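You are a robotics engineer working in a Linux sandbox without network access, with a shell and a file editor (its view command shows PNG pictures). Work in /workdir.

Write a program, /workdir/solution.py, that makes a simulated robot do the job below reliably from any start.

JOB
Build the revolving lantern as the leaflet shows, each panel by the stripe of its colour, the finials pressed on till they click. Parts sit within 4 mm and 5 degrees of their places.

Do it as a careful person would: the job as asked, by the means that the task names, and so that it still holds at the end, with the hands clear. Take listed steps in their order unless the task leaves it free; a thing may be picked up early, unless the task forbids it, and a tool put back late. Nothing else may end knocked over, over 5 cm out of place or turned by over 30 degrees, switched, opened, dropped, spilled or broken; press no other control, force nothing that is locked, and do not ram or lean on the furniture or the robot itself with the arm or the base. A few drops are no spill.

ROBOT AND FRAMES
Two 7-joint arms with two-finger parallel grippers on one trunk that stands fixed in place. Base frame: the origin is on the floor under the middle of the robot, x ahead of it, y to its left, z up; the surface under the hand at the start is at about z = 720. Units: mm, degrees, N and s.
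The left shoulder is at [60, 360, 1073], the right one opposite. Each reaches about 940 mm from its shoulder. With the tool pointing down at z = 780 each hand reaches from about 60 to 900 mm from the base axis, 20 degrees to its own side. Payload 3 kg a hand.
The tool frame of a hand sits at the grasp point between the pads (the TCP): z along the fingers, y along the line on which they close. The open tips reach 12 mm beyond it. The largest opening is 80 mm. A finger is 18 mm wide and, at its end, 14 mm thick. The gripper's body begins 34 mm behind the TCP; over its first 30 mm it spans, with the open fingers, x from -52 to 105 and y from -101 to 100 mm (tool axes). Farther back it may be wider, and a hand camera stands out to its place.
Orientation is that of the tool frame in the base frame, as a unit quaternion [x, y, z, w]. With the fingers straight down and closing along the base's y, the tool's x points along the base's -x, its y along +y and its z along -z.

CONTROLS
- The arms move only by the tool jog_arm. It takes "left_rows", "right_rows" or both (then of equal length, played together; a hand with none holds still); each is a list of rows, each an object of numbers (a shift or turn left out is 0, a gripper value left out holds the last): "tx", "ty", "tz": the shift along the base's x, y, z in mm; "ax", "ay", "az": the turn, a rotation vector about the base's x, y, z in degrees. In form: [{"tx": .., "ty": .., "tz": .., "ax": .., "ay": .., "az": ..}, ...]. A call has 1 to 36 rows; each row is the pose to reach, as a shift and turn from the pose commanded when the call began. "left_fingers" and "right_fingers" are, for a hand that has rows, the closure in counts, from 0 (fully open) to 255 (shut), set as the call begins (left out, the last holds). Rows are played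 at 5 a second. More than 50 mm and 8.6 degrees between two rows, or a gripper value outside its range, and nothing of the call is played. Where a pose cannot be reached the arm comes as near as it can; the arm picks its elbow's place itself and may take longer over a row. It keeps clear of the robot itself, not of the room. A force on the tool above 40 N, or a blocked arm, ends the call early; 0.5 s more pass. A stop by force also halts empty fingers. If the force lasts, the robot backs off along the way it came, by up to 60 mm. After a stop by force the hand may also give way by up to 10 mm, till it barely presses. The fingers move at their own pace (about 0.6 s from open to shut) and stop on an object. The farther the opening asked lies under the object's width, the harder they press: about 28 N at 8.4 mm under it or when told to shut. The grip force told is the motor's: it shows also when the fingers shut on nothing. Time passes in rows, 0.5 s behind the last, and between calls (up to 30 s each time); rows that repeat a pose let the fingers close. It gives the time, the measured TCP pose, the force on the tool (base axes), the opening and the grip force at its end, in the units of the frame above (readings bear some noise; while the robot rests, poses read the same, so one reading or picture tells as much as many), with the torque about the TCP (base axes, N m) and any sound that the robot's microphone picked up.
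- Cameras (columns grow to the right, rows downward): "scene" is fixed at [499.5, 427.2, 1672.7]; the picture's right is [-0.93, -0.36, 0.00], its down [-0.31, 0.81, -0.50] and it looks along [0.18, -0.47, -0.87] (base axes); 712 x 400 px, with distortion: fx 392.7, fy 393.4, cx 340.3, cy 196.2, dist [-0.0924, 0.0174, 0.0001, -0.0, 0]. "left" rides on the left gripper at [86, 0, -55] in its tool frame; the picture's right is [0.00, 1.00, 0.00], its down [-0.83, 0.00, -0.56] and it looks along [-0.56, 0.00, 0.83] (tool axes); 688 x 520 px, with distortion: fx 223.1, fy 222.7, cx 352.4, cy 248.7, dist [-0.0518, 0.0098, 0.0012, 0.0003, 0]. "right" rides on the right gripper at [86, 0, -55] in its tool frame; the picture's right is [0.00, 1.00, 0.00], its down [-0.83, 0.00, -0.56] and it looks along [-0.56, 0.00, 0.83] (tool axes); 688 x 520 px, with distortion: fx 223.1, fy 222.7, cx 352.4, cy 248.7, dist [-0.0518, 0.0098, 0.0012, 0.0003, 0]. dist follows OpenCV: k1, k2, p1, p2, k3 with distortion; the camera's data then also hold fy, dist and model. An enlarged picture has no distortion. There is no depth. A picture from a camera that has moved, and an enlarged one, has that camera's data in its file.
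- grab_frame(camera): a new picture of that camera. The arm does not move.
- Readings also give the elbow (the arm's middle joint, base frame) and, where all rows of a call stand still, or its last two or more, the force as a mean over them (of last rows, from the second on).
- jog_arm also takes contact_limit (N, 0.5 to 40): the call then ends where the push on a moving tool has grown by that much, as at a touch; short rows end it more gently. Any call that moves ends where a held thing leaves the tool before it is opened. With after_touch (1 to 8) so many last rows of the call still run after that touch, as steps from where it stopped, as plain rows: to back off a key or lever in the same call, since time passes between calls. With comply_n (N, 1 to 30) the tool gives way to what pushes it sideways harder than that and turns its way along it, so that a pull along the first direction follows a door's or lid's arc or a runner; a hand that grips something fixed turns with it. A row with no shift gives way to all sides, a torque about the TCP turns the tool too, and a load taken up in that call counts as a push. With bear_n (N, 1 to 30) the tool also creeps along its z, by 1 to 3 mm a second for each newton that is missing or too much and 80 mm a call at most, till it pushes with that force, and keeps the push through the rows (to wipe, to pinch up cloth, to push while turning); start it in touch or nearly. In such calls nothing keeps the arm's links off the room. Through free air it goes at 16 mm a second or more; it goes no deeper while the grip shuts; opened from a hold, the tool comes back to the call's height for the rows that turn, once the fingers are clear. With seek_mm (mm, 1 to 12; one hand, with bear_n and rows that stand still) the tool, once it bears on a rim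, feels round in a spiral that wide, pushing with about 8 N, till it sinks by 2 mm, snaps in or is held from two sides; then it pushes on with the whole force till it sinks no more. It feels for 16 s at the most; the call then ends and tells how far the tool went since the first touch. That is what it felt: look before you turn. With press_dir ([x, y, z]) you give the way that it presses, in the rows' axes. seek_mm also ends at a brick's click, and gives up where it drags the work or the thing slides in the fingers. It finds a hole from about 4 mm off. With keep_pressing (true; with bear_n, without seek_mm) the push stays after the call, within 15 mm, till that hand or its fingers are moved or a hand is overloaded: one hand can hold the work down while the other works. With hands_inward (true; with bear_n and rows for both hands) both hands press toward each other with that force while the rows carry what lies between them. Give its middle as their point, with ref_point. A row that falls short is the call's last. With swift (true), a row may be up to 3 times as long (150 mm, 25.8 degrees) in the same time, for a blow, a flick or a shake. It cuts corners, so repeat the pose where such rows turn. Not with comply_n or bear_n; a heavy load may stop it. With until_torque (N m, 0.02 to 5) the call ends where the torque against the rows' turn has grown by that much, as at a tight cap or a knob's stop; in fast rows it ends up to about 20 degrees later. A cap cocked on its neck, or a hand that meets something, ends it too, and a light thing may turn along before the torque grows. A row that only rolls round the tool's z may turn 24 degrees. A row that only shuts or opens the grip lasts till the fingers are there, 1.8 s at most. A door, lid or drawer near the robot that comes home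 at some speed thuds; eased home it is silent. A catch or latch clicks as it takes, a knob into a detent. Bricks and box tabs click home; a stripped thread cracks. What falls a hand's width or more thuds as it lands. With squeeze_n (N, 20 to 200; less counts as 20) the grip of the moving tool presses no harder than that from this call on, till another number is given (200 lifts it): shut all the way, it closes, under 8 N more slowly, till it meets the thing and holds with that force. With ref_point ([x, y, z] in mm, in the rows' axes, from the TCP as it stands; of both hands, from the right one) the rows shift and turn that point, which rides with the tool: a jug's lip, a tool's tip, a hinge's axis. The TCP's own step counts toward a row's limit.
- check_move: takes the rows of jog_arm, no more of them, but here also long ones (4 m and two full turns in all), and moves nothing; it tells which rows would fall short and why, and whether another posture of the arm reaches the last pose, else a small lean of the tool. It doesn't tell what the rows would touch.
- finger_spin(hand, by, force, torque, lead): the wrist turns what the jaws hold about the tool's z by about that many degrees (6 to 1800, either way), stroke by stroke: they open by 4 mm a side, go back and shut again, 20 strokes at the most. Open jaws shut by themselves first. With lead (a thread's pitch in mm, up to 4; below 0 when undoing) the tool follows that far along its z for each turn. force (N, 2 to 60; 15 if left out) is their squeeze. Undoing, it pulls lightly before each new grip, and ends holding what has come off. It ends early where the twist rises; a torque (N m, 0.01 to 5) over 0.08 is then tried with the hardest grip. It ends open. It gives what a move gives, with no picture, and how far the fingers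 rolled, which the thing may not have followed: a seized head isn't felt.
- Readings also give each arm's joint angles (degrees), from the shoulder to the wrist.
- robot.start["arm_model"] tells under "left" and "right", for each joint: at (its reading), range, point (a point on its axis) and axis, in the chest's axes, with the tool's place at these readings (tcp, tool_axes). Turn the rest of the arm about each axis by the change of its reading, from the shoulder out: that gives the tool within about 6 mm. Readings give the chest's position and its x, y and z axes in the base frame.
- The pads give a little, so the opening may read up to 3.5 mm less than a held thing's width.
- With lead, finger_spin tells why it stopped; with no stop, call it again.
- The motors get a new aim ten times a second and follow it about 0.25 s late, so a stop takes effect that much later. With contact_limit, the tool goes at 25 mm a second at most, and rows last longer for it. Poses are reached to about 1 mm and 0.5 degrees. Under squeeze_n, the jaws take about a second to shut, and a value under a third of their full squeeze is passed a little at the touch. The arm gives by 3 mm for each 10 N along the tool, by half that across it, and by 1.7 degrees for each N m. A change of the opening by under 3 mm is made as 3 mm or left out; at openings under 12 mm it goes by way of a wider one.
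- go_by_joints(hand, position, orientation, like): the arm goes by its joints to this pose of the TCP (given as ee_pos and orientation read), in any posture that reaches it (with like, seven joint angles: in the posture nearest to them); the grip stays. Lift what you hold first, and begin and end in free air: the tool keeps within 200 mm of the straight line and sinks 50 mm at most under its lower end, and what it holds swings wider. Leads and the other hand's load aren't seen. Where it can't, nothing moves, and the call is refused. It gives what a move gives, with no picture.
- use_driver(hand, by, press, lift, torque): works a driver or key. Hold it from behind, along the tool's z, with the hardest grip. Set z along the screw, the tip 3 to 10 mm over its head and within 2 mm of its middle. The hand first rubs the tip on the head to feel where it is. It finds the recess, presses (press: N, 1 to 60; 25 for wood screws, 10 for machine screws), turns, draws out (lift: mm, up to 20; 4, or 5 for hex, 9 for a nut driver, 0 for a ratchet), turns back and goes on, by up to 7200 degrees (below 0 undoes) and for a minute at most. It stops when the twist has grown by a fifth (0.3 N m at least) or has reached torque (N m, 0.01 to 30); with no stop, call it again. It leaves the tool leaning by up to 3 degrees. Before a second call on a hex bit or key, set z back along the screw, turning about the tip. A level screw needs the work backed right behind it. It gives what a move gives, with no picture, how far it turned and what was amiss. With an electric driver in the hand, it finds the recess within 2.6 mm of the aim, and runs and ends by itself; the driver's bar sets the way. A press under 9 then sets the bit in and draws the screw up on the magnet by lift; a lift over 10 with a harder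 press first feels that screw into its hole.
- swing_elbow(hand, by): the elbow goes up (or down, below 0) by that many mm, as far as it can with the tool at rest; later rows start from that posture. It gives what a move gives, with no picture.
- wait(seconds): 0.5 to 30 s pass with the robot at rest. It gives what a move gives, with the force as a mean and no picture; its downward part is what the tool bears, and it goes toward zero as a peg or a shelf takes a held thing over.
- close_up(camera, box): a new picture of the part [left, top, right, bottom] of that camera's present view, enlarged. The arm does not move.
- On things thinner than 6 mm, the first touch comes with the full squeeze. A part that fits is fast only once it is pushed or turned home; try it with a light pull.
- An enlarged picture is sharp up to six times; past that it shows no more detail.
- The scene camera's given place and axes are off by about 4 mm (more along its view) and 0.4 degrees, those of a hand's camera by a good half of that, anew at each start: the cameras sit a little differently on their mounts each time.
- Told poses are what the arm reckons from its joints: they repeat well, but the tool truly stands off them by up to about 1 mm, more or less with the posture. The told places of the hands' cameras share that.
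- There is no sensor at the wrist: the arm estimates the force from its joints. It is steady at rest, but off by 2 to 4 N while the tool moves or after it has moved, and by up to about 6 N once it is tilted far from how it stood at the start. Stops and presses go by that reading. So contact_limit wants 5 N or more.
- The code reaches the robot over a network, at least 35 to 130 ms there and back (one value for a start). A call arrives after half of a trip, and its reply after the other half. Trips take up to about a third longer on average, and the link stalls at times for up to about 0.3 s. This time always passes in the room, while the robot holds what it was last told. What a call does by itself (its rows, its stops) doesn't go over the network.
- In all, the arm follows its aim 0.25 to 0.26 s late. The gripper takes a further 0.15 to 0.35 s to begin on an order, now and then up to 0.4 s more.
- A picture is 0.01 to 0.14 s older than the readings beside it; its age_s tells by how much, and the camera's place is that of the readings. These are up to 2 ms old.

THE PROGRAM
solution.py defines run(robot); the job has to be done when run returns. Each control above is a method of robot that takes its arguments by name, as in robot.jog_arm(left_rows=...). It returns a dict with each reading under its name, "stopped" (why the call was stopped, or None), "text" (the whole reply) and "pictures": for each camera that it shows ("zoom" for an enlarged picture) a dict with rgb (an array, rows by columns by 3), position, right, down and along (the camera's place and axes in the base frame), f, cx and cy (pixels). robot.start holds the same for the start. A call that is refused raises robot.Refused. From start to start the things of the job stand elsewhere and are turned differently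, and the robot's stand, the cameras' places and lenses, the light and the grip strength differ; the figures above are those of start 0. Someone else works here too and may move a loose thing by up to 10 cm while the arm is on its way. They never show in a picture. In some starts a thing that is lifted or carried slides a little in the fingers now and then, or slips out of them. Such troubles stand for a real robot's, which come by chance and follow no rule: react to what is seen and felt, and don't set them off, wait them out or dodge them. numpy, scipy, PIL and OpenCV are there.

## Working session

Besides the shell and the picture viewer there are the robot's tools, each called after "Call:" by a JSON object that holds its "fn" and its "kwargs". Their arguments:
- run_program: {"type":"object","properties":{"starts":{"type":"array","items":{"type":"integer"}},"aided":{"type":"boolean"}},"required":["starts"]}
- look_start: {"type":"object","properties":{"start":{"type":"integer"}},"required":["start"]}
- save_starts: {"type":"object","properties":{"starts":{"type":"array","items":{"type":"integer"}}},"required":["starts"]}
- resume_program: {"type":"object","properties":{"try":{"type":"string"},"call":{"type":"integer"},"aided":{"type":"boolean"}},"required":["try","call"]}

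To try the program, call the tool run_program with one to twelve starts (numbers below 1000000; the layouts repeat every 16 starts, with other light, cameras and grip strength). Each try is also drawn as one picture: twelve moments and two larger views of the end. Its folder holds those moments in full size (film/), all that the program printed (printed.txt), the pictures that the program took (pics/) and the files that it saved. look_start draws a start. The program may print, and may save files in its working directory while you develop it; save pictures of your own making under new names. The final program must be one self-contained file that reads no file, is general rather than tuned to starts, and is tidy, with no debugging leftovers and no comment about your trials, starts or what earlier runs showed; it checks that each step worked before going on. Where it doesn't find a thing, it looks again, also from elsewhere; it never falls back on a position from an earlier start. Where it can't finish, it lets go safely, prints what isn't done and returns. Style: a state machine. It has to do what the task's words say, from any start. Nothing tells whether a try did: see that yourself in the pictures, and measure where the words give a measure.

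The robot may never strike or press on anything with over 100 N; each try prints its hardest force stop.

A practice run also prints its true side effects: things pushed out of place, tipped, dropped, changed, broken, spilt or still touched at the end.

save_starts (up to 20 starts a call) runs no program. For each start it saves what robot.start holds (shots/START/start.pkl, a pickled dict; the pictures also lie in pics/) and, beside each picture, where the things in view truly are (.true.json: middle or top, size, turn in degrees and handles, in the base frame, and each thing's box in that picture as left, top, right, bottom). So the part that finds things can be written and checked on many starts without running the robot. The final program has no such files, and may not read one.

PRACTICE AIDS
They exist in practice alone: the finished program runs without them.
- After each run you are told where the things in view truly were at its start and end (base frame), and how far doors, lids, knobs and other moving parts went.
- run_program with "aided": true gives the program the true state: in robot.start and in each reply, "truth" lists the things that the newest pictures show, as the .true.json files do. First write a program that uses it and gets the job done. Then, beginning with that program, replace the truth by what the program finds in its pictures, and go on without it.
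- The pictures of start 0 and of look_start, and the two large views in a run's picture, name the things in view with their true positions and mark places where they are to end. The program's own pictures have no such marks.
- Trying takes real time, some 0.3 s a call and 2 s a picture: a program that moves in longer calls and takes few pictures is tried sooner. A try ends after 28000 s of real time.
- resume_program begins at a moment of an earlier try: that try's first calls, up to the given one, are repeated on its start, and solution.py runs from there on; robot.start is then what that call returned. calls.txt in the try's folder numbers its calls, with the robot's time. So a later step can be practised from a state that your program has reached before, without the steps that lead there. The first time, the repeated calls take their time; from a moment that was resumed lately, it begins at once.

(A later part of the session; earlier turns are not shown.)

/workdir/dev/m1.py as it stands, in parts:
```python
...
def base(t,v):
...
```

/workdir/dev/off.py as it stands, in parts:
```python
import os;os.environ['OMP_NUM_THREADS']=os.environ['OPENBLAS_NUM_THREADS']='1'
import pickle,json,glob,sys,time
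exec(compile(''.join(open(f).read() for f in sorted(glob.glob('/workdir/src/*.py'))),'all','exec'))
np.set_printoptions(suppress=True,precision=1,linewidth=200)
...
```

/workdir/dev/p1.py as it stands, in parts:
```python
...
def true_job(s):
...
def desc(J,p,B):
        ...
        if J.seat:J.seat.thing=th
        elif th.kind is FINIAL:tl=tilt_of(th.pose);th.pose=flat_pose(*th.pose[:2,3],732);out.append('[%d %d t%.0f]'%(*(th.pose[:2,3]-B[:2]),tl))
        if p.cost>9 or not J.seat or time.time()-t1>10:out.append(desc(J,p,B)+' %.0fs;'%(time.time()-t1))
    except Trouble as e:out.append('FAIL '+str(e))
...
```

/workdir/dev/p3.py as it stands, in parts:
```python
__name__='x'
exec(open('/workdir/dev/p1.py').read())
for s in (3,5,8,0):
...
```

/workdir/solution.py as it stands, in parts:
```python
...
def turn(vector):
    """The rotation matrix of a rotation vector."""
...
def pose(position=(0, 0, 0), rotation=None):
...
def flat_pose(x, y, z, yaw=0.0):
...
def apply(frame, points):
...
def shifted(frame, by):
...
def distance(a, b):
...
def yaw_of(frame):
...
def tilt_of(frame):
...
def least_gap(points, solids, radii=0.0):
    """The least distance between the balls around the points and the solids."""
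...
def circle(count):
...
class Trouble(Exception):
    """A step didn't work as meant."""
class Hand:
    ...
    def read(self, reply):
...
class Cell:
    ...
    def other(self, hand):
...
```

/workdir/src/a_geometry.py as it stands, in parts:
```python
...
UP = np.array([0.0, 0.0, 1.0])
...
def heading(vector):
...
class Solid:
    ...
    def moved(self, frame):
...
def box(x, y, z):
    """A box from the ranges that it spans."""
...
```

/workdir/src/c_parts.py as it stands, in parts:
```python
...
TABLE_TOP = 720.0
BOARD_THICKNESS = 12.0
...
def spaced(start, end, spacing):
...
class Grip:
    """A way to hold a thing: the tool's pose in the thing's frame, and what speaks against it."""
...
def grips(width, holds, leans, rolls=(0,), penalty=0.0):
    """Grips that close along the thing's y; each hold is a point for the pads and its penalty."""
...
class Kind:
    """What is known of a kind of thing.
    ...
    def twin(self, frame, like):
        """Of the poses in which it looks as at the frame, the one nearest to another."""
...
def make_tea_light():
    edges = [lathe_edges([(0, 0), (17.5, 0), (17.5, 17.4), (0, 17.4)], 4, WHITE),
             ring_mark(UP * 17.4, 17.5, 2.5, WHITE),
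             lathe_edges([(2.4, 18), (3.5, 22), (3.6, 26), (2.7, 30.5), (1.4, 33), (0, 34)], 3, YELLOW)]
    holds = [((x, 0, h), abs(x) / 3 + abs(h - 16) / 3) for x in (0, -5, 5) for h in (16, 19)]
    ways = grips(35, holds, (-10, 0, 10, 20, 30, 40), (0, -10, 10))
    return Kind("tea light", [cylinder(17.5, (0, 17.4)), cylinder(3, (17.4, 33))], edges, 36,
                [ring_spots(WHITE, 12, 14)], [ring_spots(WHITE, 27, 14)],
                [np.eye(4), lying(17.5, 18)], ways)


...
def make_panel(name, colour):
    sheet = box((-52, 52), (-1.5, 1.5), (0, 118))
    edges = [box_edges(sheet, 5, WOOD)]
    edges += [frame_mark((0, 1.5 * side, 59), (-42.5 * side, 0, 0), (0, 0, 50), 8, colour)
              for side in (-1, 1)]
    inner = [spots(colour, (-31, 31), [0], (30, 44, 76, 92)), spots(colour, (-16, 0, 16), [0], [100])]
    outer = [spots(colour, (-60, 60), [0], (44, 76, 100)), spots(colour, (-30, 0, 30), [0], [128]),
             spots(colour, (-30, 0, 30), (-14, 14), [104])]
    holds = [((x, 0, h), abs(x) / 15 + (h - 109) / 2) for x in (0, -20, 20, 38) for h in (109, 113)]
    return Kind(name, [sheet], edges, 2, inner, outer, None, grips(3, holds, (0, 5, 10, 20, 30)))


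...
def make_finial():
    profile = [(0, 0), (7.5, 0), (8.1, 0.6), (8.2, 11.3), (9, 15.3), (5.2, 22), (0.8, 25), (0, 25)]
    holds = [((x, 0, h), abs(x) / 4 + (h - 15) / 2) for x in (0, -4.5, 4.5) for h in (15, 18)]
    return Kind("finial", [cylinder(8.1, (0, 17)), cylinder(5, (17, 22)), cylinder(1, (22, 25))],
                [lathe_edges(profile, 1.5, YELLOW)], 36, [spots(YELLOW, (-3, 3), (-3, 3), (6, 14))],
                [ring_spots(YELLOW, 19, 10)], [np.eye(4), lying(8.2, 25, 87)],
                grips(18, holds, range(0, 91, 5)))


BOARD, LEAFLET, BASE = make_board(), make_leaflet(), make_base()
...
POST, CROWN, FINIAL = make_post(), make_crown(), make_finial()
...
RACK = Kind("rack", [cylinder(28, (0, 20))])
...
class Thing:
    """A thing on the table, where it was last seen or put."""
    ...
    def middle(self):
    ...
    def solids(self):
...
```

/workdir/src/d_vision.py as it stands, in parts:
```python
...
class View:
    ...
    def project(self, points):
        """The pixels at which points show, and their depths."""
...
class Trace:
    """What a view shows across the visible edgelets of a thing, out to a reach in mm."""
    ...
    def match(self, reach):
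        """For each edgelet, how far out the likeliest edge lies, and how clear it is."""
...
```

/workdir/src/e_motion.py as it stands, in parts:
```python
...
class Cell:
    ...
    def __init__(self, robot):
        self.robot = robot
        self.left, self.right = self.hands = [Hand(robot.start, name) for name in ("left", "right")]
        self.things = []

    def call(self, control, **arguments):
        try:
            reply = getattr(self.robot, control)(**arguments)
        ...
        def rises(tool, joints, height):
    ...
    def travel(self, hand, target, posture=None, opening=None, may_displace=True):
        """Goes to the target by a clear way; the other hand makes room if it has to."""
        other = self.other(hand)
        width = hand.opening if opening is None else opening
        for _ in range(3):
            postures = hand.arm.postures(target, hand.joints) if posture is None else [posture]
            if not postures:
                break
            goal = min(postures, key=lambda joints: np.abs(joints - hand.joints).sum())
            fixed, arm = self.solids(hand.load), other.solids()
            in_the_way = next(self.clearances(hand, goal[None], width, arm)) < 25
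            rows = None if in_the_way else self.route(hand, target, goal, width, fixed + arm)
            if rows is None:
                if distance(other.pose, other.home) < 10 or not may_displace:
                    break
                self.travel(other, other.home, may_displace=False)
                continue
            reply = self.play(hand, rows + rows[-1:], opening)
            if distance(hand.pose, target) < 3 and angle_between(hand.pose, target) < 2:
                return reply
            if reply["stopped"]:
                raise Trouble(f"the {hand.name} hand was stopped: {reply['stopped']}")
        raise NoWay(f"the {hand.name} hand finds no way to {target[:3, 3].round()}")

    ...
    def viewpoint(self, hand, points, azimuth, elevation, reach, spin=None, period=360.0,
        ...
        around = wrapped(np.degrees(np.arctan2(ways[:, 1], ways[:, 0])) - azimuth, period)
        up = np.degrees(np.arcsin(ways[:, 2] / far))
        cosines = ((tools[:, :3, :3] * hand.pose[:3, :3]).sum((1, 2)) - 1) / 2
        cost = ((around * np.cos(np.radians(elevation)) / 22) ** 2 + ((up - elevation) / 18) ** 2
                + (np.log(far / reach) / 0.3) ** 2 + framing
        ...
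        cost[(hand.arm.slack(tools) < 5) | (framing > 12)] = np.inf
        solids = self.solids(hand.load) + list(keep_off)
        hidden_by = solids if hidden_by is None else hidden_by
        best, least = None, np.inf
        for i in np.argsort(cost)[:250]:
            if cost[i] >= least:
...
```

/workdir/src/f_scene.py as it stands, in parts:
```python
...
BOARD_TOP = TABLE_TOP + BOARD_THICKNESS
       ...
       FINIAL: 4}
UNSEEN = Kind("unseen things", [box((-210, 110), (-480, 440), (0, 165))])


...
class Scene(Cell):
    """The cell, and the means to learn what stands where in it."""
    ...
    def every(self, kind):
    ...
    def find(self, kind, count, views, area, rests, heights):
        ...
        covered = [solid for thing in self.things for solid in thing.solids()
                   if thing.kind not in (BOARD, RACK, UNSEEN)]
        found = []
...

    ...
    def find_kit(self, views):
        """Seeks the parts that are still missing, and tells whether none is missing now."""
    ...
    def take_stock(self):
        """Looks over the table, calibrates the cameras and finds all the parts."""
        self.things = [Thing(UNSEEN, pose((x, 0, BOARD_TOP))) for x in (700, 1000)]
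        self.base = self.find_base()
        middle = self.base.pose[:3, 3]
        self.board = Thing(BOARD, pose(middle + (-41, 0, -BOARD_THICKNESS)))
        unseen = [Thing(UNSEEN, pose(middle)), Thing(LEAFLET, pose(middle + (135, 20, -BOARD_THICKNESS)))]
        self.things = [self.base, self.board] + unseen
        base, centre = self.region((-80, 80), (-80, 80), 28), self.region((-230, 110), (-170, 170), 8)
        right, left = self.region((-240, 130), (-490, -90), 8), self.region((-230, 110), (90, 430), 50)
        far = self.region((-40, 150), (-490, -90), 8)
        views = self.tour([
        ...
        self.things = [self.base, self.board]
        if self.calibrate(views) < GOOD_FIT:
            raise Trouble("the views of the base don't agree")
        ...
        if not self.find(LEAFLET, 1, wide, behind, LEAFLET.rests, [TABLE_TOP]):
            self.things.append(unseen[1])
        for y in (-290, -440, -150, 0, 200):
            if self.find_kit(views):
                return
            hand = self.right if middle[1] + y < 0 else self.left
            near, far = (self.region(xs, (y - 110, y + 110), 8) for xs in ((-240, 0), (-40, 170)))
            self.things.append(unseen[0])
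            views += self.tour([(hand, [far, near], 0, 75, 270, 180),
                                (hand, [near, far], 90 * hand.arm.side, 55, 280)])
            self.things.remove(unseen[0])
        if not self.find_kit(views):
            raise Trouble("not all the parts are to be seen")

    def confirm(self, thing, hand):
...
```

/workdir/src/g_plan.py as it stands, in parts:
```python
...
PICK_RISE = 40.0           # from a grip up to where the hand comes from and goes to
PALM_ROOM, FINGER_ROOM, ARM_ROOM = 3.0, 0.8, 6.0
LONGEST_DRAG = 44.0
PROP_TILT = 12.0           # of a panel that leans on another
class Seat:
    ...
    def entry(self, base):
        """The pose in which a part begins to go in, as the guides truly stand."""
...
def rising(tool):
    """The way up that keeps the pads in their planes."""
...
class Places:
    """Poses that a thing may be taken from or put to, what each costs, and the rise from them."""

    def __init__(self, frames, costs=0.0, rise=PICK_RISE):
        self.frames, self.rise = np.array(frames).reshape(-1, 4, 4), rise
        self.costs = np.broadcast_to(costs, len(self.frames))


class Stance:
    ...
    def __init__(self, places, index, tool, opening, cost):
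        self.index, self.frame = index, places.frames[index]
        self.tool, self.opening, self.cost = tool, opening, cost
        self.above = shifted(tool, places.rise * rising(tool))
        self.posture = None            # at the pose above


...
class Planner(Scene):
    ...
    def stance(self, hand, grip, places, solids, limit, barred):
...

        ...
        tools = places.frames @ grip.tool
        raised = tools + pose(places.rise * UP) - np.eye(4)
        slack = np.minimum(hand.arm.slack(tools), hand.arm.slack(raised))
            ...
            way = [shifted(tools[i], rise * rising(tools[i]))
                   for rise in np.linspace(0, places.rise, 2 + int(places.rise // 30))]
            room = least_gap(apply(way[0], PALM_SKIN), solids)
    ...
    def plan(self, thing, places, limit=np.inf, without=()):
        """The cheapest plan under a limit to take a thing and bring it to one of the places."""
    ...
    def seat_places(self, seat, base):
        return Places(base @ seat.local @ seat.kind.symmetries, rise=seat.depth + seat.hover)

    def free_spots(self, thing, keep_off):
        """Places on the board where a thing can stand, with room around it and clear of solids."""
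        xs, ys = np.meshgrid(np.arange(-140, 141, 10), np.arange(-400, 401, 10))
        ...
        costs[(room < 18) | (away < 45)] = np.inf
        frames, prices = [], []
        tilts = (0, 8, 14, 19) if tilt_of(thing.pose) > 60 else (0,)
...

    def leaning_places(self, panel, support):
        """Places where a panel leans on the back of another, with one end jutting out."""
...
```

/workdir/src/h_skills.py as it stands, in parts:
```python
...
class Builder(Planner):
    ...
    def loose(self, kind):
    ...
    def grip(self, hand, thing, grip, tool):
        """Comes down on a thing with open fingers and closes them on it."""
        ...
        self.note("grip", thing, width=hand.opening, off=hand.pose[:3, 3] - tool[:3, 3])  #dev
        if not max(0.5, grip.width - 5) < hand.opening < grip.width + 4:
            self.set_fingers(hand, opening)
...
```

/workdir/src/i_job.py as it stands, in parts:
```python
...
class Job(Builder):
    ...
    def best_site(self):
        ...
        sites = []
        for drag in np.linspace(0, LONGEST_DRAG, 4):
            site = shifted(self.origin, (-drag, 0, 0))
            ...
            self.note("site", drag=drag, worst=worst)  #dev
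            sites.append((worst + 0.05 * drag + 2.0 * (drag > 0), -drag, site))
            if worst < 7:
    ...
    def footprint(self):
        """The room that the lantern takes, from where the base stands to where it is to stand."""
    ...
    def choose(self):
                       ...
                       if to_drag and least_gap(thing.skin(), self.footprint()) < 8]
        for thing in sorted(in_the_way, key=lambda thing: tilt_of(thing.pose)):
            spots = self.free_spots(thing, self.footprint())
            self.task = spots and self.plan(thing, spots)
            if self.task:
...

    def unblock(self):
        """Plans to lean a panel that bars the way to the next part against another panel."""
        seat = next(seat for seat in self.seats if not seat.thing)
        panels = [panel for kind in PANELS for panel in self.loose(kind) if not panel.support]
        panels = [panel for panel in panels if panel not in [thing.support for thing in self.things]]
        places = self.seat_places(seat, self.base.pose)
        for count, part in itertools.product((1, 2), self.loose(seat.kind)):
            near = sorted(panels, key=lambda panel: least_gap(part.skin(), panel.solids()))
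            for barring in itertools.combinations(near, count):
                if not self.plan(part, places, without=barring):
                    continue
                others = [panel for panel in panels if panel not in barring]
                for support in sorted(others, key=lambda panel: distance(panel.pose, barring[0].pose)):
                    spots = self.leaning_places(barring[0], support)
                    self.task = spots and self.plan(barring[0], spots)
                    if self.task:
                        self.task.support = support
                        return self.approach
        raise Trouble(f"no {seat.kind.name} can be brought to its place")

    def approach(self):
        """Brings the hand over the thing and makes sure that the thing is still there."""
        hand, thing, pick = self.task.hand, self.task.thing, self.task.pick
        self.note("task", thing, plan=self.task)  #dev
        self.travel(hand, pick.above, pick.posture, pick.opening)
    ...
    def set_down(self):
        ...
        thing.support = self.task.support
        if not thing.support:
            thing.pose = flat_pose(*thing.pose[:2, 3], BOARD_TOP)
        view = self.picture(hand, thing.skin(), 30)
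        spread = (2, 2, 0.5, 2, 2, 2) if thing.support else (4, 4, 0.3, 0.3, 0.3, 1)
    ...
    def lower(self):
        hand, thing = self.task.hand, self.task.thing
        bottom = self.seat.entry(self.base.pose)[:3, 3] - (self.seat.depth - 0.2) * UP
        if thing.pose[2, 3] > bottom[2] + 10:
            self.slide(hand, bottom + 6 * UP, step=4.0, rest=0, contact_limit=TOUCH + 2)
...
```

```bash
cd /workdir && python - <<'E'
p='/workdir/src/c_parts.py';s=open(p).read()
s=s.replace("grips(35, holds, (-10, 0, 10, 20, 30, 40), (0, -10, 10))","grips(35, holds, (-10, 0, 10, 15, 20, 25, 30, 35, 40), (0, -10, 10))")
open(p,'w').write(s)
p='/workdir/src/g_plan.py';s=open(p).read()
a=s.index('    def leaning_places')
s=s[:a]+'''    def leaning_places(self, panel, upright):
        """Poses in which a panel leans towards an upright one with an end jutting out past it.

        Each comes with the panel that it would rest on."""
        plane = panel.kind.twin(flat_pose(*upright.pose[:3, 3], yaw_of(upright.pose)), flat_pose(0, 0, 0, -90))
        others = [thing for thing in self.things if thing not in (panel, self.board)]
        for side, jut in itertools.product((0, 180), (-40, 40)):
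            for foot in np.arange(24.0, 42.0):
                frame = plane @ flat_pose(0, 0, 1.0, side) @ pose((jut, foot, 0), turn((PROP_TILT, 0, 0)))
                top = apply(frame, spaced((-52, -1.5, 116), (52, -1.5, 116), 4))
                support = min(others, key=lambda thing: least_gap(top, thing.solids()))
                if least_gap(top, support.solids()) > 1.0:
                    rest = self.solids(panel, support, self.board)
                    if support.kind in PANELS and least_gap(apply(frame, panel.kind.skin), rest) > 2:
                        yield frame, support
                    break


'''
s=s.replace('''    def free_spots(self, thing, keep_off):
        """Places on the board where a thing can stand, with room around it and clear of solids."""''','''    def free_spots(self, thing, keep_off, upright=True):
        """Places on the board for a thing, with room around it and clear of some solids.

        A lying thing may be let go with a tilt that it rights itself from. If it isn't to be
        upright, it lies with its top towards the robot."""''')
a=s.index('        frames, prices = [], []');b=s.index('    def leaning_places')
s=s[:a]+'''        if upright:
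            tilts = (0, 8, 14, 19) if tilt_of(thing.pose) > 60 else (0,)
            ways = [(flat_pose(0, 0, 1.0 + radius * math.sin(math.radians(tilt)), yaw)
                     @ pose(rotation=turn((0, tilt, 0))), (tilt / 8) ** 2)
                    for yaw in range(0, 360, 15) for tilt in tilts]
        else:
            ways = [(flat_pose(0, 0, 1.0, yaw) @ thing.kind.rests[1] @ flat_pose(0, 0, 0, over), 0.0)
                    for yaw in (150, 180, 210) for over in (0, 180)]
        frames, prices = [], []
        for _ in range(12):
            i = costs.argmin()
            if np.isfinite(costs[i]):
                frames += [shifted(frame, points[i]) for frame, _ in ways]
                prices += [costs[i] + price for _, price in ways]
                costs[np.linalg.norm(points - points[i], axis=1) < 35] = np.inf
        return Places(frames, prices) if frames else None

'''+s[b:]
open(p,'w').write(s)
p='/workdir/src/i_job.py';s=open(p).read()
s=s.replace('''        for thing in sorted(in_the_way, key=lambda thing: tilt_of(thing.pose)):
            spots = self.free_spots(thing, self.footprint())
''','''        in_the_way.sort(key=lambda thing: tilt_of(thing.pose))
        lying = [(thing, False) for thing in in_the_way if tilt_of(thing.pose) > 60]
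        for thing, upright in [(thing, True) for thing in in_the_way] + lying:
            spots = self.free_spots(thing, self.footprint(), upright)
''')
a=s.index('    def unblock');b=s.index('    def approach')
s=s[:a]+'''    def unblock(self):
        """Plans to lean a panel that bars the way to the next part against another panel."""
        seat = next(seat for seat in self.seats if not seat.thing)
        places = self.seat_places(seat, self.base.pose)
        panels = [panel for kind in PANELS for panel in self.loose(kind)]
        movable = [panel for panel in panels if panel not in [other.support for other in panels]]
        for count, part in itertools.product((1, 2), self.loose(seat.kind)):
            near = sorted(movable, key=lambda panel: distance(panel.pose, part.pose))
            for panel, *more in itertools.combinations(near[:3], count):
                if not self.plan(part, places, without=[panel] + more):
                    continue
                uprights = [other for other in panels if other not in [panel] + more and not other.support]
                uprights.sort(key=lambda other: (round(other.pose[0, 3] / 30), distance(other.pose, panel.pose)))
                for frame, support in itertools.chain(*(self.leaning_places(panel, other) for other in uprights)):
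                    self.task = self.plan(panel, Places(frame @ panel.kind.symmetries))
                    before, panel.pose = panel.pose, frame
                    freed = self.task and support not in more and self.plan(part, places, without=more)
                    panel.pose = before
                    if freed:
                        self.task.support = support
                        return self.approach
        raise Trouble(f"no {seat.kind.name} can be brought to its place")

'''+s[b:]
s=s.replace('''        if not thing.support:
            thing.pose = flat_pose(*thing.pose[:2, 3], BOARD_TOP)
''','''        if not thing.support and tilt_of(thing.pose) < 30:
            thing.pose = flat_pose(*thing.pose[:2, 3], BOARD_TOP)
''')
open(p,'w').write(s)
s=open('dev/p1.py').read()
s=s.replace("elif th.kind is FINIAL:tl","elif th.kind is FINIAL and tilt_of(th.pose)<30:tl").replace("p.cost>9 or not J.seat or","p.cost>9 and th.kind is not FINIAL or not J.seat and th.kind is not FINIAL or tilt_of(th.pose)>60 or").replace("time.time()-t1>10","time.time()-t1>15")
open('dev/p1.py','w').write(s)
E
cat > dev/hooks.py <<'E'


import pickle as _pk, time as _tm, os as _os
np.set_printoptions(suppress=True, precision=1, linewidth=250)
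def _overlay(view,things,solids):
    im=view.rgb.copy()
    for t in things:
        if t.kind.edges is None:continue
        tr=Trace(view,t,solids,1.0)
        if not tr.count:continue
        off,cl=tr.match(1.0);g=cl*np.exp(-.5*off**2/(.35**2+tr.grain**2))
        for p,q in zip(view.project(tr.points)[0],g): cv2.circle(im,(int(p[0]*16),int(p[1]*16)),24,(0,255,0) if q>.4 else (0,80,255),-1,cv2.LINE_AA,4)
    return im
class _Logged:
    def __init__(s,r): s.r=r;s.start=r.start;s.Refused=r.Refused;s.n=0;s.f=open('replies.pkl','wb');_pk.dump(r.start,s.f);s.t=0
    def __getattr__(s,name):
        def f(**k):
            try: reply=getattr(s.r,name)(**k)
            except s.r.Refused as e:
                _pk.dump((name,k,str(e)),s.f);raise
            s.n+=1;s.t=reply.get('time_s',s.t)
            slim=dict(reply);slim['pictures']={c:{a:b for a,b in p.items() if a!='rgb'} for c,p in reply.get('pictures',{}).items()}
            _pk.dump((name,k,slim),s.f);s.f.flush()
            if reply.get('stopped') or reply.get('sound'): _LOG.write('   #%d %s stopped=%s sound=%s\n'%(s.n,name,reply.get('stopped'),reply.get('sound')))
            return reply
        return f
_LOG=None
def _note(self,what,thing=None,views=(),things=None,plan=None,reply=None,**k):
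    n=getattr(self.robot,'n',0);B=self.origin[:3,3] if self.origin is not None else 0
    if what=='state':
        if k['name'] in('recover','unblock','finish','push_back'):_LOG.write('#%d %s\n'%(n,k['name']))
        return
    out=['#%d'%n,what]
    if thing is not None and what in('task','find','aside'): out+=[thing.kind.name,thing.middle()-B,'tilt %.0f'%tilt_of(thing.pose)]
    if plan: out+=[plan.hand.name,'c%.1f'%plan.cost,'to',plan.place.frame[:3,3]-B,'tilt %.0f'%tilt_of(plan.place.frame),'z',plan.pick.tool[:3,2]*10,plan.place.tool[:3,2]*10,'t=%.0f real=%.0f cpu=%.0f'%(self.robot.t,_tm.time()-_T0,_tm.process_time())]
    for a,b in k.items(): out+=[a,'%.2f'%b if isinstance(b,float) else b]
    if reply is not None: out+=['F',np.array(reply[self.task.hand.name+'_ft_force'])]
    _LOG.write(' '.join(map(str,out))+'\n');_LOG.flush()
    if views:
        _os.makedirs('ov',exist_ok=True)
        cv2.imwrite('ov/%03d_%s.jpg'%(n,what),np.hstack([cv2.resize(_overlay(v,things or [thing],self.solids()+thing.solids()),(800,600),interpolation=cv2.INTER_AREA) for v in views])[...,::-1])
Scene.note=_note
def run(robot):
    global _LOG,_T0
    _LOG=open('log.txt','w');_T0=_tm.time();_p=print
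    globals()['print']=lambda *a:(_p(*a),_LOG.write('#%d PRINT %s\n'%(job.robot.n,' '.join(map(str,a)))),_LOG.flush())
    job=Job(_Logged(robot));job.run();_LOG.write('end t=%.0f real=%.0f cpu=%.0f\n'%(job.robot.t,_tm.time()-_T0,_tm.process_time()));_LOG.close()
E
cat > dev/build.py <<'E'
import glob,sys
s=''.join(open(f).read() for f in sorted(glob.glob('/workdir/src/*.py')))
if sys.argv[1]=='dev':
    s="import os;os.environ['OMP_NUM_THREADS']=os.environ['OPENBLAS_NUM_THREADS']='1'\n"+s+open('/workdir/dev/hooks.py').read()+''.join(open(f).read() for f in sys.argv[2:])
else:
    s=''.join(l for l in s.splitlines(True) if not l.rstrip().endswith('#dev'))
    import re;s=re.sub(r'\n\n\n(    def )',r'\n\n\1',s)
compile(s,'s','exec');open('/workdir/solution.py','w').write(s);print(len(s.splitlines()),'lines')
E
python dev/build.py dev
(python dev/p1.py 3 5 1 4 7 10 13 15 > a.txt 2>&1 &) ; timeout 560 python dev/p1.py 2 9 8 6 11 12 14 2>&1; sleep 20; cat a.txt
```

```text
2145 lines
2 drag0:inf drag15:9.8 drag29:6.3 3s [-181 -210 t0] [-181 130 t19] [-181 30 t8] finia r c12(2 4) sl62/219 7s; [-181 -40 t8] base l c1(0 0) sl42/68 0s; total 47s
9 drag0:inf drag15:inf drag29:9.1 drag44:5.9 4s [-181 130 t0] [-181 -160 t0] [-181 60 t8] [-61 400 t14] base r c1(0 0) sl37/78 0s; tea l r c13(9 1) sl3/116 4s; yello r c8(4 1) sl12/102 2s; total 30s
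8 drag0:inf drag15:inf drag29:inf drag44:inf 4s [-181 130 t0] [-181 -220 t8] [-181 -150 t8] finia r c14(4 5) sl121/109 4s; [-181 40 t8] base r c2(1 0) sl28/67 0s; red p r c7(4 1) sl15/110 6s; tea l r c11(5 3) sl16/49 3s; FAIL no red panel can be brought to its place total 48s
6 drag0:inf drag15:inf drag29:9.0 drag44:5.8 4s [-181 130 t0] [-181 -160 t0] [-181 -220 t8] base r c1(0 0) sl37/78 5s; FAIL no finial can be brought to its place total 145s
11 drag0:6.3 1s [-181 -50 t8] [-181 100 t19] [-181 -110 t19] total 36s
12 drag0:4.4 1s [-181 130 t19] [-181 -130 t19] [-181 -190 t19] total 27s
14 drag0:inf drag15:inf drag29:7.6 drag44:5.1 4s [-181 140 t8] [-181 -160 t14] [-181 70 t14] base r c1(0 0) sl51/92 9s; FAIL no finial can be brought to its place total 202s
3 drag0:inf drag15:inf drag29:inf drag44:7.6 4s [-181 -160 t8] [-181 130 t14] [-181 -220 t19] [-181 -30 t19] base r c2(0 0) sl47/87 0s; red p r c5(1 1) sl36/121 19s; yello r c5(1 1) sl40/115 14s; tea l r c15(7 2) sl4/40 7s; total 85s
5 drag0:inf drag15:inf drag29:7.4 drag44:4.8 4s [-181 130 t8] finia r c10(1 4) sl96/260 22s; [-181 -160 t8] base r c1(0 0) sl51/93 18s; tea l r c1(0 0) sl249/60 15s; red p r c5(1 1) sl42/134 29s; tea l r c12(7 2) sl5/38 20s; spind l c5(1 2) sl273/21 18s; carou r c1(1 0) sl127/70 16s; post r c2(1 1) sl60/28 16s; post r c2(1 0) sl30/112 17s; post r c2(1 0) sl48/208 21s; red p r c5(2 2) sl47/25 21s; yello r c3(2 0) sl24/59 20s; red p r c8(1 4) sl134/100 22s; yello r c2(1 0) sl82/68 20s; crown l c8(1 6) sl70/3 21s; finia r c1(0 0) sl173/37 23s; finia r c1(0 0) sl235/45 34s; FAIL no finial can be brought to its place total 431s
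1 drag0:inf drag15:inf drag29:9.1 drag44:5.9 4s [-181 130 t0] [-181 70 t0] [-181 10 t8] [-181 -50 t19] base r c1(0 0) sl37/78 0s; total 31s
```

```bash
cd /workdir && pkill -f dev/p1.py; python - <<'E'
p='/workdir/src/c_parts.py';s=open(p).read()
s=s.replace('''    return Kind("finial", [''','''    endwise = pose((0, 0, 12.5), turn((0, -90, 0)) @ turn((0, 0, 90)))
    ways = grips(18, holds, range(0, 91, 5)) + [
        Grip(endwise @ grip.tool, grip.width, grip.penalty) for grip in grips(25, [(3 * UP, 5)], (0, 10))]
    return Kind("finial", [''')
s=s.replace('''lying(8.2, 25, 87)],
                grips(18, holds, range(0, 91, 5)))''','''lying(8.2, 25, 87)], ways)''')
s=s.replace("grips(3, holds, (0, 5, 10, 20, 30))","grips(3, holds, (0, 5, 10, 20, 30, 40))")
open(p,'w').write(s)
p='/workdir/src/g_plan.py';s=open(p).read()
s=s.replace('''and the rise from them."""

    def __init__(self, frames, costs=0.0, rise=PICK_RISE):
        self.frames, self.rise = np.array(frames).reshape(-1, 4, 4), rise
        self.costs = np.broadcast_to(costs, len(self.frames))''','''and the rise from it."""

    def __init__(self, frames, costs=0.0, rises=PICK_RISE):
        self.frames = np.array(frames).reshape(-1, 4, 4)
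        self.costs, self.rises = (np.broadcast_to(values, len(self.frames)) for values in (costs, rises))''')
s=s.replace("places.rise * rising(tool))","places.rises[index] * rising(tool))")
s=s.replace("raised = tools + pose(places.rise * UP) - np.eye(4)","raised = tools + places.rises[:, None, None] * (pose(UP) - np.eye(4))")
s=s.replace("np.linspace(0, places.rise, 2 + int(places.rise // 30))","np.linspace(0, places.rises[i], 2 + int(places.rises[i] // 30))")
s=s.replace('''        return Places(base @ seat.local @ seat.kind.symmetries, rise=seat.depth + seat.hover)''','''        """Where a part may be let go in its seat; a panel may slide the last of the way by itself."""
        shorts = np.array((0.0, 10.0, 20.0) if seat.kind in PANELS else (0.0,))
        frames = [shifted(base @ seat.local, short * UP) @ seat.kind.symmetries for short in shorts]
        shorts = shorts.repeat(seat.kind.turns)
        return Places(frames, shorts / 4, seat.depth + seat.hover - shorts)''')
s=s.replace("LONGEST_DRAG = 44.0","DRAGS = (0, 15, 30, 44, 58)")
open(p,'w').write(s)
p='/workdir/src/i_job.py';s=open(p).read()
s=s.replace("for drag in np.linspace(0, LONGEST_DRAG, 4):","for drag in DRAGS:").replace("2.0 * (drag > 0)","2.0 * (drag > 0) + 3.0 * (drag > 45)")
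s=s.replace('''        bottom = self.seat.entry(self.base.pose)[:3, 3] - (self.seat.depth - 0.2) * UP
''','''        bottom = self.seat.entry(self.base.pose)[:3, 3] - (self.task.place.rise - self.seat.hover - 0.2) * UP
''')
open(p,'w').write(s)
p='/workdir/src/g_plan.py';s=open(p).read()
s=s.replace('''        self.index, self.frame = index, places.frames[index]
''','''        self.index, self.frame, self.rise = index, places.frames[index], places.rises[index]
''').replace("places.rises[index] * rising(tool))","self.rise * rising(tool))")
open(p,'w').write(s)
E
python dev/build.py dev
(timeout 200 python dev/p1.py 5 14 > a.txt 2>&1 &) ; timeout 200 python dev/p1.py 8 6 2>&1; cat a.txt
```

```text
2151 lines
8 drag0:inf drag15:inf drag30:inf drag44:11.9 drag58:7.4 7s [-181 -220 t0] [-181 130 t8] [-181 -170 t8] finia r c15(4 5) sl121/212 5s; [-181 -400 t8] base r c2(1 0) sl28/79 0s; red p r c7(4 1) sl15/110 7s; tea l r c11(5 3) sl16/44 3s; total 51s
```

```bash
cd /workdir && cat > dev/p3.py <<'E'
__name__='x'
exec(open('/workdir/dev/p1.py').read())
for s in (6,5,14):
  J,B=true_job(s);J.origin=J.base.pose;J.site=shifted(J.origin,(-44,0,0))
  for th in J.every(FINIAL):
    if tilt_of(th.pose)<60 or th.middle()[0]-B[0]<-115:continue
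    for up in (True,False):
        t=time.time();sp=J.free_spots(th,J.footprint(),up);p=J.plan(th,sp)
        print(s,th.middle()-B,'axis %.0f'%heading(th.pose[:3,2]),up,len(sp.frames),p and (desc(J,p,B),p.grip.width,p.place.frame[:3,3]-B,heading(p.place.frame[:3,2])),'%.0fs'%(time.time()-t),flush=True)
E
timeout 280 python dev/p3.py
```

```text
6 [-105.1    6.1    8.3] axis 34 True 1152 None 3s
6 [-105.1    6.1    8.3] axis 34 False 72 None 3s
5 [-111.2  -46.     8. ] axis 96 True 1152 None 4s
5 [-111.2  -46.     8. ] axis 96 False 72 None 4s
14 [-103.1   45.1    8.2] axis 40 True 1152 None 5s
14 [-103.1   45.1    8.2] axis 40 False 72 None 4s
```

Call:
{"fn": "run_program", "kwargs": {"starts": [11,12,1]}}

```text
start 11: the program ran to its end; ended at 66 s after 72 calls; force stops 0; side effects: none; picture: runs/013_start11/film.png
truly, at the start (base frame, mm): lantern post middle [615.0, 270.0, 811.0], turned -90.0 degrees; red lantern panel middle [782.0, -305.0, 791.0], turned -90.0 degrees; lantern post middle [615.0, 220.0, 811.0], turned -90.0 degrees; yellow lantern panel middle [717.0, -305.0, 791.0], turned -90.0 degrees; lantern post middle [615.0, 170.0, 811.0], turned -90.0 degrees; red lantern panel middle [717.0, -442.0, 791.0], turned -90.0 degrees; lantern post middle [615.0, 120.0, 811.0], turned -90.0 degrees; yellow lantern panel middle [782.0, -442.0, 791.0], turned -90.0 degrees; battery tea light middle [546.0, -45.0, 743.0], turned 79.0 degrees; battery tea light middle [697.0, -202.0, 749.0], turned -70.0 degrees; lantern spindle middle [615.0, 320.0, 791.0], turned -90.0 degrees; carp carousel middle [656.0, -532.0, 760.0], turned 51.0 degrees; lantern crown middle [760.0, 190.0, 744.0], turned -90.0 degrees; gilt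 finial middle [649.0, -3.0, 741.0], turned 162.0 degrees; gilt finial middle [610.0, -50.0, 744.0], turned -90.0 degrees; gilt finial middle [642.0, -64.0, 741.0], turned 87.0 degrees
truly, at the end (base frame, mm): lantern post middle [615.0, 270.0, 811.0], turned -90.0 degrees; red lantern panel middle [782.0, -305.0, 791.0], turned -90.0 degrees; lantern post middle [615.0, 220.0, 811.0], turned -90.0 degrees; yellow lantern panel middle [717.0, -305.0, 791.0], turned -90.0 degrees; lantern post middle [615.0, 170.0, 811.0], turned -90.0 degrees; red lantern panel middle [717.0, -442.0, 791.0], turned -90.0 degrees; lantern post middle [615.0, 120.0, 811.0], turned -90.0 degrees; yellow lantern panel middle [782.0, -442.0, 791.0], turned -90.0 degrees; battery tea light middle [546.0, -45.0, 743.0], turned 79.0 degrees; battery tea light middle [697.0, -202.0, 749.0], turned -70.0 degrees; lantern spindle middle [615.0, 320.0, 791.0], turned -90.0 degrees; carp carousel middle [656.0, -532.0, 760.0], turned 51.0 degrees; lantern crown middle [760.0, 190.0, 744.0], turned -90.0 degrees; gilt finial middle [649.0, -3.0, 741.0], turned 162.0 degrees; gilt finial middle [610.0, -50.0, 744.0], turned -90.0 degrees; gilt finial middle [642.0, -64.0, 741.0], turned 87.0 degrees
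Trouble: the base is nowhere to be seen.
Trouble: the base is nowhere to be seen.
Trouble: the base is nowhere to be seen.
Trouble: the base is nowhere to be seen.
Trouble: the base is nowhere to be seen.
Trouble: the base is nowhere to be seen.
Trouble: the base is nowhere to be seen.
Not in place: tea light, tea light, spindle, carousel, post, post, post, post, red panel, yellow panel, yellow panel, red panel, crown, finial, finial, finial, finial.

start 12: the program ran to its end; ended at 63 s after 72 calls; force stops 0; side effects: none; picture: runs/013_start12/film.png
truly, at the start (base frame, mm): lantern post middle [615.0, 170.0, 811.0], turned -90.0 degrees; red lantern panel middle [782.0, -405.0, 791.0], turned -90.0 degrees; lantern post middle [615.0, 120.0, 811.0], turned -90.0 degrees; yellow lantern panel middle [717.0, -405.0, 791.0], turned -90.0 degrees; lantern post middle [615.0, 70.0, 811.0], turned -90.0 degrees; red lantern panel middle [717.0, -542.0, 791.0], turned -90.0 degrees; lantern post middle [615.0, 20.0, 811.0], turned -90.0 degrees; yellow lantern panel middle [782.0, -542.0, 791.0], turned -90.0 degrees; battery tea light middle [562.0, -120.0, 749.0], turned 178.0 degrees; battery tea light middle [548.0, -239.0, 744.0], turned -28.0 degrees; lantern spindle middle [615.0, 220.0, 791.0], turned -90.0 degrees; carp carousel middle [838.0, -402.0, 766.0], turned -161.0 degrees; lantern crown middle [760.0, 90.0, 744.0], turned -90.0 degrees; gilt finial middle [637.0, -118.0, 741.0], turned -148.0 degrees; gilt finial middle [610.0, -150.0, 744.0], turned -90.0 degrees; gilt finial middle [649.0, -222.0, 741.0], turned 175.0 degrees
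truly, at the end (base frame, mm): lantern post middle [615.0, 170.0, 811.0], turned -90.0 degrees; red lantern panel middle [782.0, -405.0, 791.0], turned -90.0 degrees; lantern post middle [615.0, 120.0, 811.0], turned -90.0 degrees; yellow lantern panel middle [717.0, -405.0, 791.0], turned -90.0 degrees; lantern post middle [615.0, 70.0, 811.0], turned -90.0 degrees; red lantern panel middle [717.0, -542.0, 791.0], turned -90.0 degrees; lantern post middle [615.0, 20.0, 811.0], turned -90.0 degrees; yellow lantern panel middle [782.0, -542.0, 791.0], turned -90.0 degrees; battery tea light middle [562.0, -120.0, 749.0], turned 178.0 degrees; battery tea light middle [548.0, -239.0, 744.0], turned -28.0 degrees; lantern spindle middle [615.0, 220.0, 791.0], turned -90.0 degrees; carp carousel middle [838.0, -402.0, 766.0], turned -161.0 degrees; lantern crown middle [760.0, 90.0, 744.0], turned -90.0 degrees; gilt finial middle [637.0, -118.0, 741.0], turned -148.0 degrees; gilt finial middle [610.0, -150.0, 744.0], turned -90.0 degrees; gilt finial middle [649.0, -222.0, 741.0], turned 175.0 degrees
Trouble: the base is nowhere to be seen.
Trouble: the base is nowhere to be seen.
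Trouble: the base is nowhere to be seen.
Trouble: the base is nowhere to be seen.
Trouble: the base is nowhere to be seen.
Trouble: the base is nowhere to be seen.
Trouble: the base is nowhere to be seen.
Not in place: tea light, tea light, spindle, carousel, post, post, post, post, red panel, yellow panel, yellow panel, red panel, crown, finial, finial, finial, finial.

start 1: the program ran to its end; ended at 66 s after 72 calls; force stops 0; side effects: none; picture: runs/013_start1/film.png
truly, at the start (base frame, mm): lantern post middle [665.0, 220.0, 811.0], turned -90.0 degrees; red lantern panel middle [832.0, -355.0, 791.0], turned -90.0 degrees; lantern post middle [665.0, 170.0, 811.0], turned -90.0 degrees; yellow lantern panel middle [767.0, -355.0, 791.0], turned -90.0 degrees; lantern post middle [665.0, 120.0, 811.0], turned -90.0 degrees; red lantern panel middle [767.0, -492.0, 791.0], turned -90.0 degrees; lantern post middle [665.0, 70.0, 811.0], turned -90.0 degrees; yellow lantern panel middle [832.0, -492.0, 791.0], turned -90.0 degrees; battery tea light middle [814.0, -265.0, 749.0], turned 46.0 degrees; battery tea light middle [595.0, -443.0, 743.0], turned 162.0 degrees; lantern spindle middle [665.0, 270.0, 791.0], turned -90.0 degrees; carp carousel middle [614.0, -295.0, 766.0], turned -5.0 degrees; lantern crown middle [810.0, 140.0, 744.0], turned -90.0 degrees; gilt finial middle [660.0, -40.0, 744.0], turned -90.0 degrees; gilt finial middle [665.0, -117.0, 741.0], turned 85.0 degrees; gilt finial middle [660.0, -160.0, 744.0], turned -90.0 degrees
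truly, at the end (base frame, mm): lantern post middle [665.0, 220.0, 811.0], turned -90.0 degrees; red lantern panel middle [832.0, -355.0, 791.0], turned -90.0 degrees; lantern post middle [665.0, 170.0, 811.0], turned -90.0 degrees; yellow lantern panel middle [767.0, -355.0, 791.0], turned -90.0 degrees; lantern post middle [665.0, 120.0, 811.0], turned -90.0 degrees; red lantern panel middle [767.0, -492.0, 791.0], turned -90.0 degrees; lantern post middle [665.0, 70.0, 811.0], turned -90.0 degrees; yellow lantern panel middle [832.0, -492.0, 791.0], turned -90.0 degrees; battery tea light middle [814.0, -265.0, 749.0], turned 46.0 degrees; battery tea light middle [595.0, -443.0, 743.0], turned 162.0 degrees; lantern spindle middle [665.0, 270.0, 791.0], turned -90.0 degrees; carp carousel middle [614.0, -295.0, 766.0], turned -5.0 degrees; lantern crown middle [810.0, 140.0, 744.0], turned -90.0 degrees; gilt finial middle [660.0, -40.0, 744.0], turned -90.0 degrees; gilt finial middle [665.0, -117.0, 741.0], turned 85.0 degrees; gilt finial middle [660.0, -160.0, 744.0], turned -90.0 degrees
Trouble: the base is nowhere to be seen.
Trouble: the base is nowhere to be seen.
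Trouble: the base is nowhere to be seen.
Trouble: the base is nowhere to be seen.
Trouble: the base is nowhere to be seen.
Trouble: the base is nowhere to be seen.
Trouble: the base is nowhere to be seen.
Not in place: tea light, tea light, spindle, carousel, post, post, post, post, red panel, yellow panel, yellow panel, red panel, crown, finial, finial, finial, finial.
```

```bash
cd /workdir && python - <<'E'
p='/workdir/src/c_parts.py';s=open(p).read()
a=s.index('    endwise = pose');b=s.index('    return Kind("finial"')
s=s[:a]+'''    ways = grips(18, holds, range(0, 91, 5))
    for skew, width in ((0, 18), (-25, 21), (25, 21), (90, 25)):
        across = pose((0, 0, 13), turn((0, -90, 0)) @ turn((0, 0, skew)))
        ways += [Grip(across @ grip.tool, width, grip.penalty)
                 for grip in grips(width, [(4 * UP, 4 + min(abs(skew), 2))], (-25, -12, 0, 12, 25))]
'''+s[b:]
open(p,'w').write(s)
p='/workdir/src/h_skills.py';s=open(p).read()
s=s.replace("grip.width - 5)","grip.width - 6)")
open(p,'w').write(s)
p='/workdir/src/e_motion.py';s=open(p).read()
s=s.replace('''        self.things = []

''','''        self.things = []
        self.unexplored = []           # solids around what hasn't been looked at yet

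''')
s=s.replace("fixed, arm = self.solids(hand.load), other.solids()","fixed, arm = self.solids(hand.load) + self.unexplored, other.solids()")
s=s.replace('''        solids = self.solids(hand.load) + list(keep_off)
        hidden_by = solids if hidden_by is None else hidden_by
''','''        solids = self.solids(hand.load) + self.unexplored + list(keep_off)
        hidden_by = self.solids(hand.load) if hidden_by is None else hidden_by
''')
open(p,'w').write(s)
p='/workdir/src/f_scene.py';s=open(p).read()
s=s.replace('''UNSEEN = Kind("unseen things", [box((-210, 110), (-480, 440), (0, 165))])
''','''KIT_ROOM = box((-210, 110), (-480, 440), (0, 165))      # around the base
''')
s=s.replace("(BOARD, RACK, UNSEEN)","(BOARD, RACK)")
s=s.replace('''        self.things = [Thing(UNSEEN, pose((x, 0, BOARD_TOP))) for x in (700, 1000)]
''','''        self.things, self.unexplored = [], [box((450, 1200), (-700, 700), (TABLE_TOP, 1000))]
''')
s=s.replace('''        unseen = [Thing(UNSEEN, pose(middle)), Thing(LEAFLET, pose(middle + (135, 20, -BOARD_THICKNESS)))]
        self.things = [self.base, self.board] + unseen
''','''        self.things = [self.base, self.board]
        leaflet = Thing(LEAFLET, pose(middle + (135, 20, -BOARD_THICKNESS)))
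        self.unexplored = [KIT_ROOM.moved(pose(middle))] + leaflet.solids()
''')
s=s.replace('''        self.things = [self.base, self.board]
        if self.calibrate''','''        if self.calibrate''')
s=s.replace('''            self.things.append(unseen[1])
        for y in (-290, -440, -150, 0, 200):
            if self.find_kit(views):
                return
''','''            self.things.append(leaflet)
        del self.unexplored[1:]
        for y in (-290, -440, -150, 0, 200, None):
            if self.find_kit(views):
                self.unexplored = []
                return
            if y is None:
                raise Trouble("not all the parts are to be seen")
''')
s=s.replace('''            self.things.append(unseen[0])
''','').replace('''            self.things.remove(unseen[0])
        if not self.find_kit(views):
            raise Trouble("not all the parts are to be seen")
''','')
open(p,'w').write(s)
s=open('dev/p1.py').read()
s=s.replace("        if p.cost>9 and","        if len(out)>25:raise Trouble('loop')\n        if time.time()-t1>8 and J.seat:raise Trouble('slow '+str([(f.middle()-B,heading(f.pose[:3,2])) for f in J.loose(FINIAL)]))\n        if p.cost>9 and")
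open('dev/p1.py','w').write(s)
E
python dev/build.py dev
(timeout 200 python dev/p1.py 5 14 > a.txt 2>&1 &) ; timeout 200 python dev/p1.py 6 2>&1; sleep 30; cat a.txt
```

```text
2154 lines
6 drag0:inf drag15:inf drag30:8.9 drag44:5.8 5s [-181 130 t0] [-181 -160 t0] [-181 -220 t8] finia r c11(1 4) sl114/159 8s; [-181 70 t8] base r c1(0 0) sl37/78 0s; total 44s
```

Call:
{"fn": "run_program", "kwargs": {"starts": [12]}}

```text
start 12: the program ran to its end; ended at 778 s after 453 calls; force stops 0; side effects: lantern bead1 is still touched; picture: runs/014_start12/film.png
truly, at the start (base frame, mm): lantern post middle [615.0, 170.0, 811.0], turned -90.0 degrees; red lantern panel middle [782.0, -405.0, 791.0], turned -90.0 degrees; lantern post middle [615.0, 120.0, 811.0], turned -90.0 degrees; yellow lantern panel middle [717.0, -405.0, 791.0], turned -90.0 degrees; lantern post middle [615.0, 70.0, 811.0], turned -90.0 degrees; red lantern panel middle [717.0, -542.0, 791.0], turned -90.0 degrees; lantern post middle [615.0, 20.0, 811.0], turned -90.0 degrees; yellow lantern panel middle [782.0, -542.0, 791.0], turned -90.0 degrees; battery tea light middle [562.0, -120.0, 749.0], turned 178.0 degrees; battery tea light middle [548.0, -239.0, 744.0], turned -28.0 degrees; lantern spindle middle [615.0, 220.0, 791.0], turned -90.0 degrees; carp carousel middle [838.0, -402.0, 766.0], turned -161.0 degrees; lantern crown middle [760.0, 90.0, 744.0], turned -90.0 degrees; gilt finial middle [637.0, -118.0, 741.0], turned -148.0 degrees; gilt finial middle [610.0, -150.0, 744.0], turned -90.0 degrees; gilt finial middle [649.0, -222.0, 741.0], turned 175.0 degrees
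truly, at the end (base frame, mm): lantern post middle [702.0, -122.0, 819.0], turned -180.0 degrees; red lantern panel middle [702.0, -179.0, 819.0], turned 90.0 degrees; lantern post middle [818.0, -238.0, 819.0], turned 180.0 degrees; yellow lantern panel middle [759.0, -123.0, 819.0], turned 0.0 degrees; lantern post middle [702.0, -238.0, 819.0], turned -90.0 degrees; red lantern panel middle [818.0, -180.0, 819.0], turned 90.0 degrees; lantern post middle [818.0, -122.0, 819.0], turned -180.0 degrees; yellow lantern panel middle [761.0, -237.0, 819.0], turned 0.0 degrees; battery tea light middle [760.0, -149.0, 771.0], turned 172.0 degrees; battery tea light middle [760.0, -211.0, 771.0], turned -172.0 degrees; lantern spindle middle [760.0, -180.0, 798.0], turned -56.0 degrees; carp carousel middle [759.0, -179.0, 838.0], turned -143.0 degrees; lantern crown middle [760.0, -179.0, 884.0], turned 180.0 degrees; gilt finial middle [575.0, -310.0, 744.0], turned -110.0 degrees; gilt finial middle [818.0, -122.0, 905.0], turned -96.0 degrees; gilt finial middle [697.0, 222.0, 744.0], turned 32.0 degrees
Trouble: the finial isn't in the hand as it should be.
Not in place: finial, finial, finial, finial.
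```

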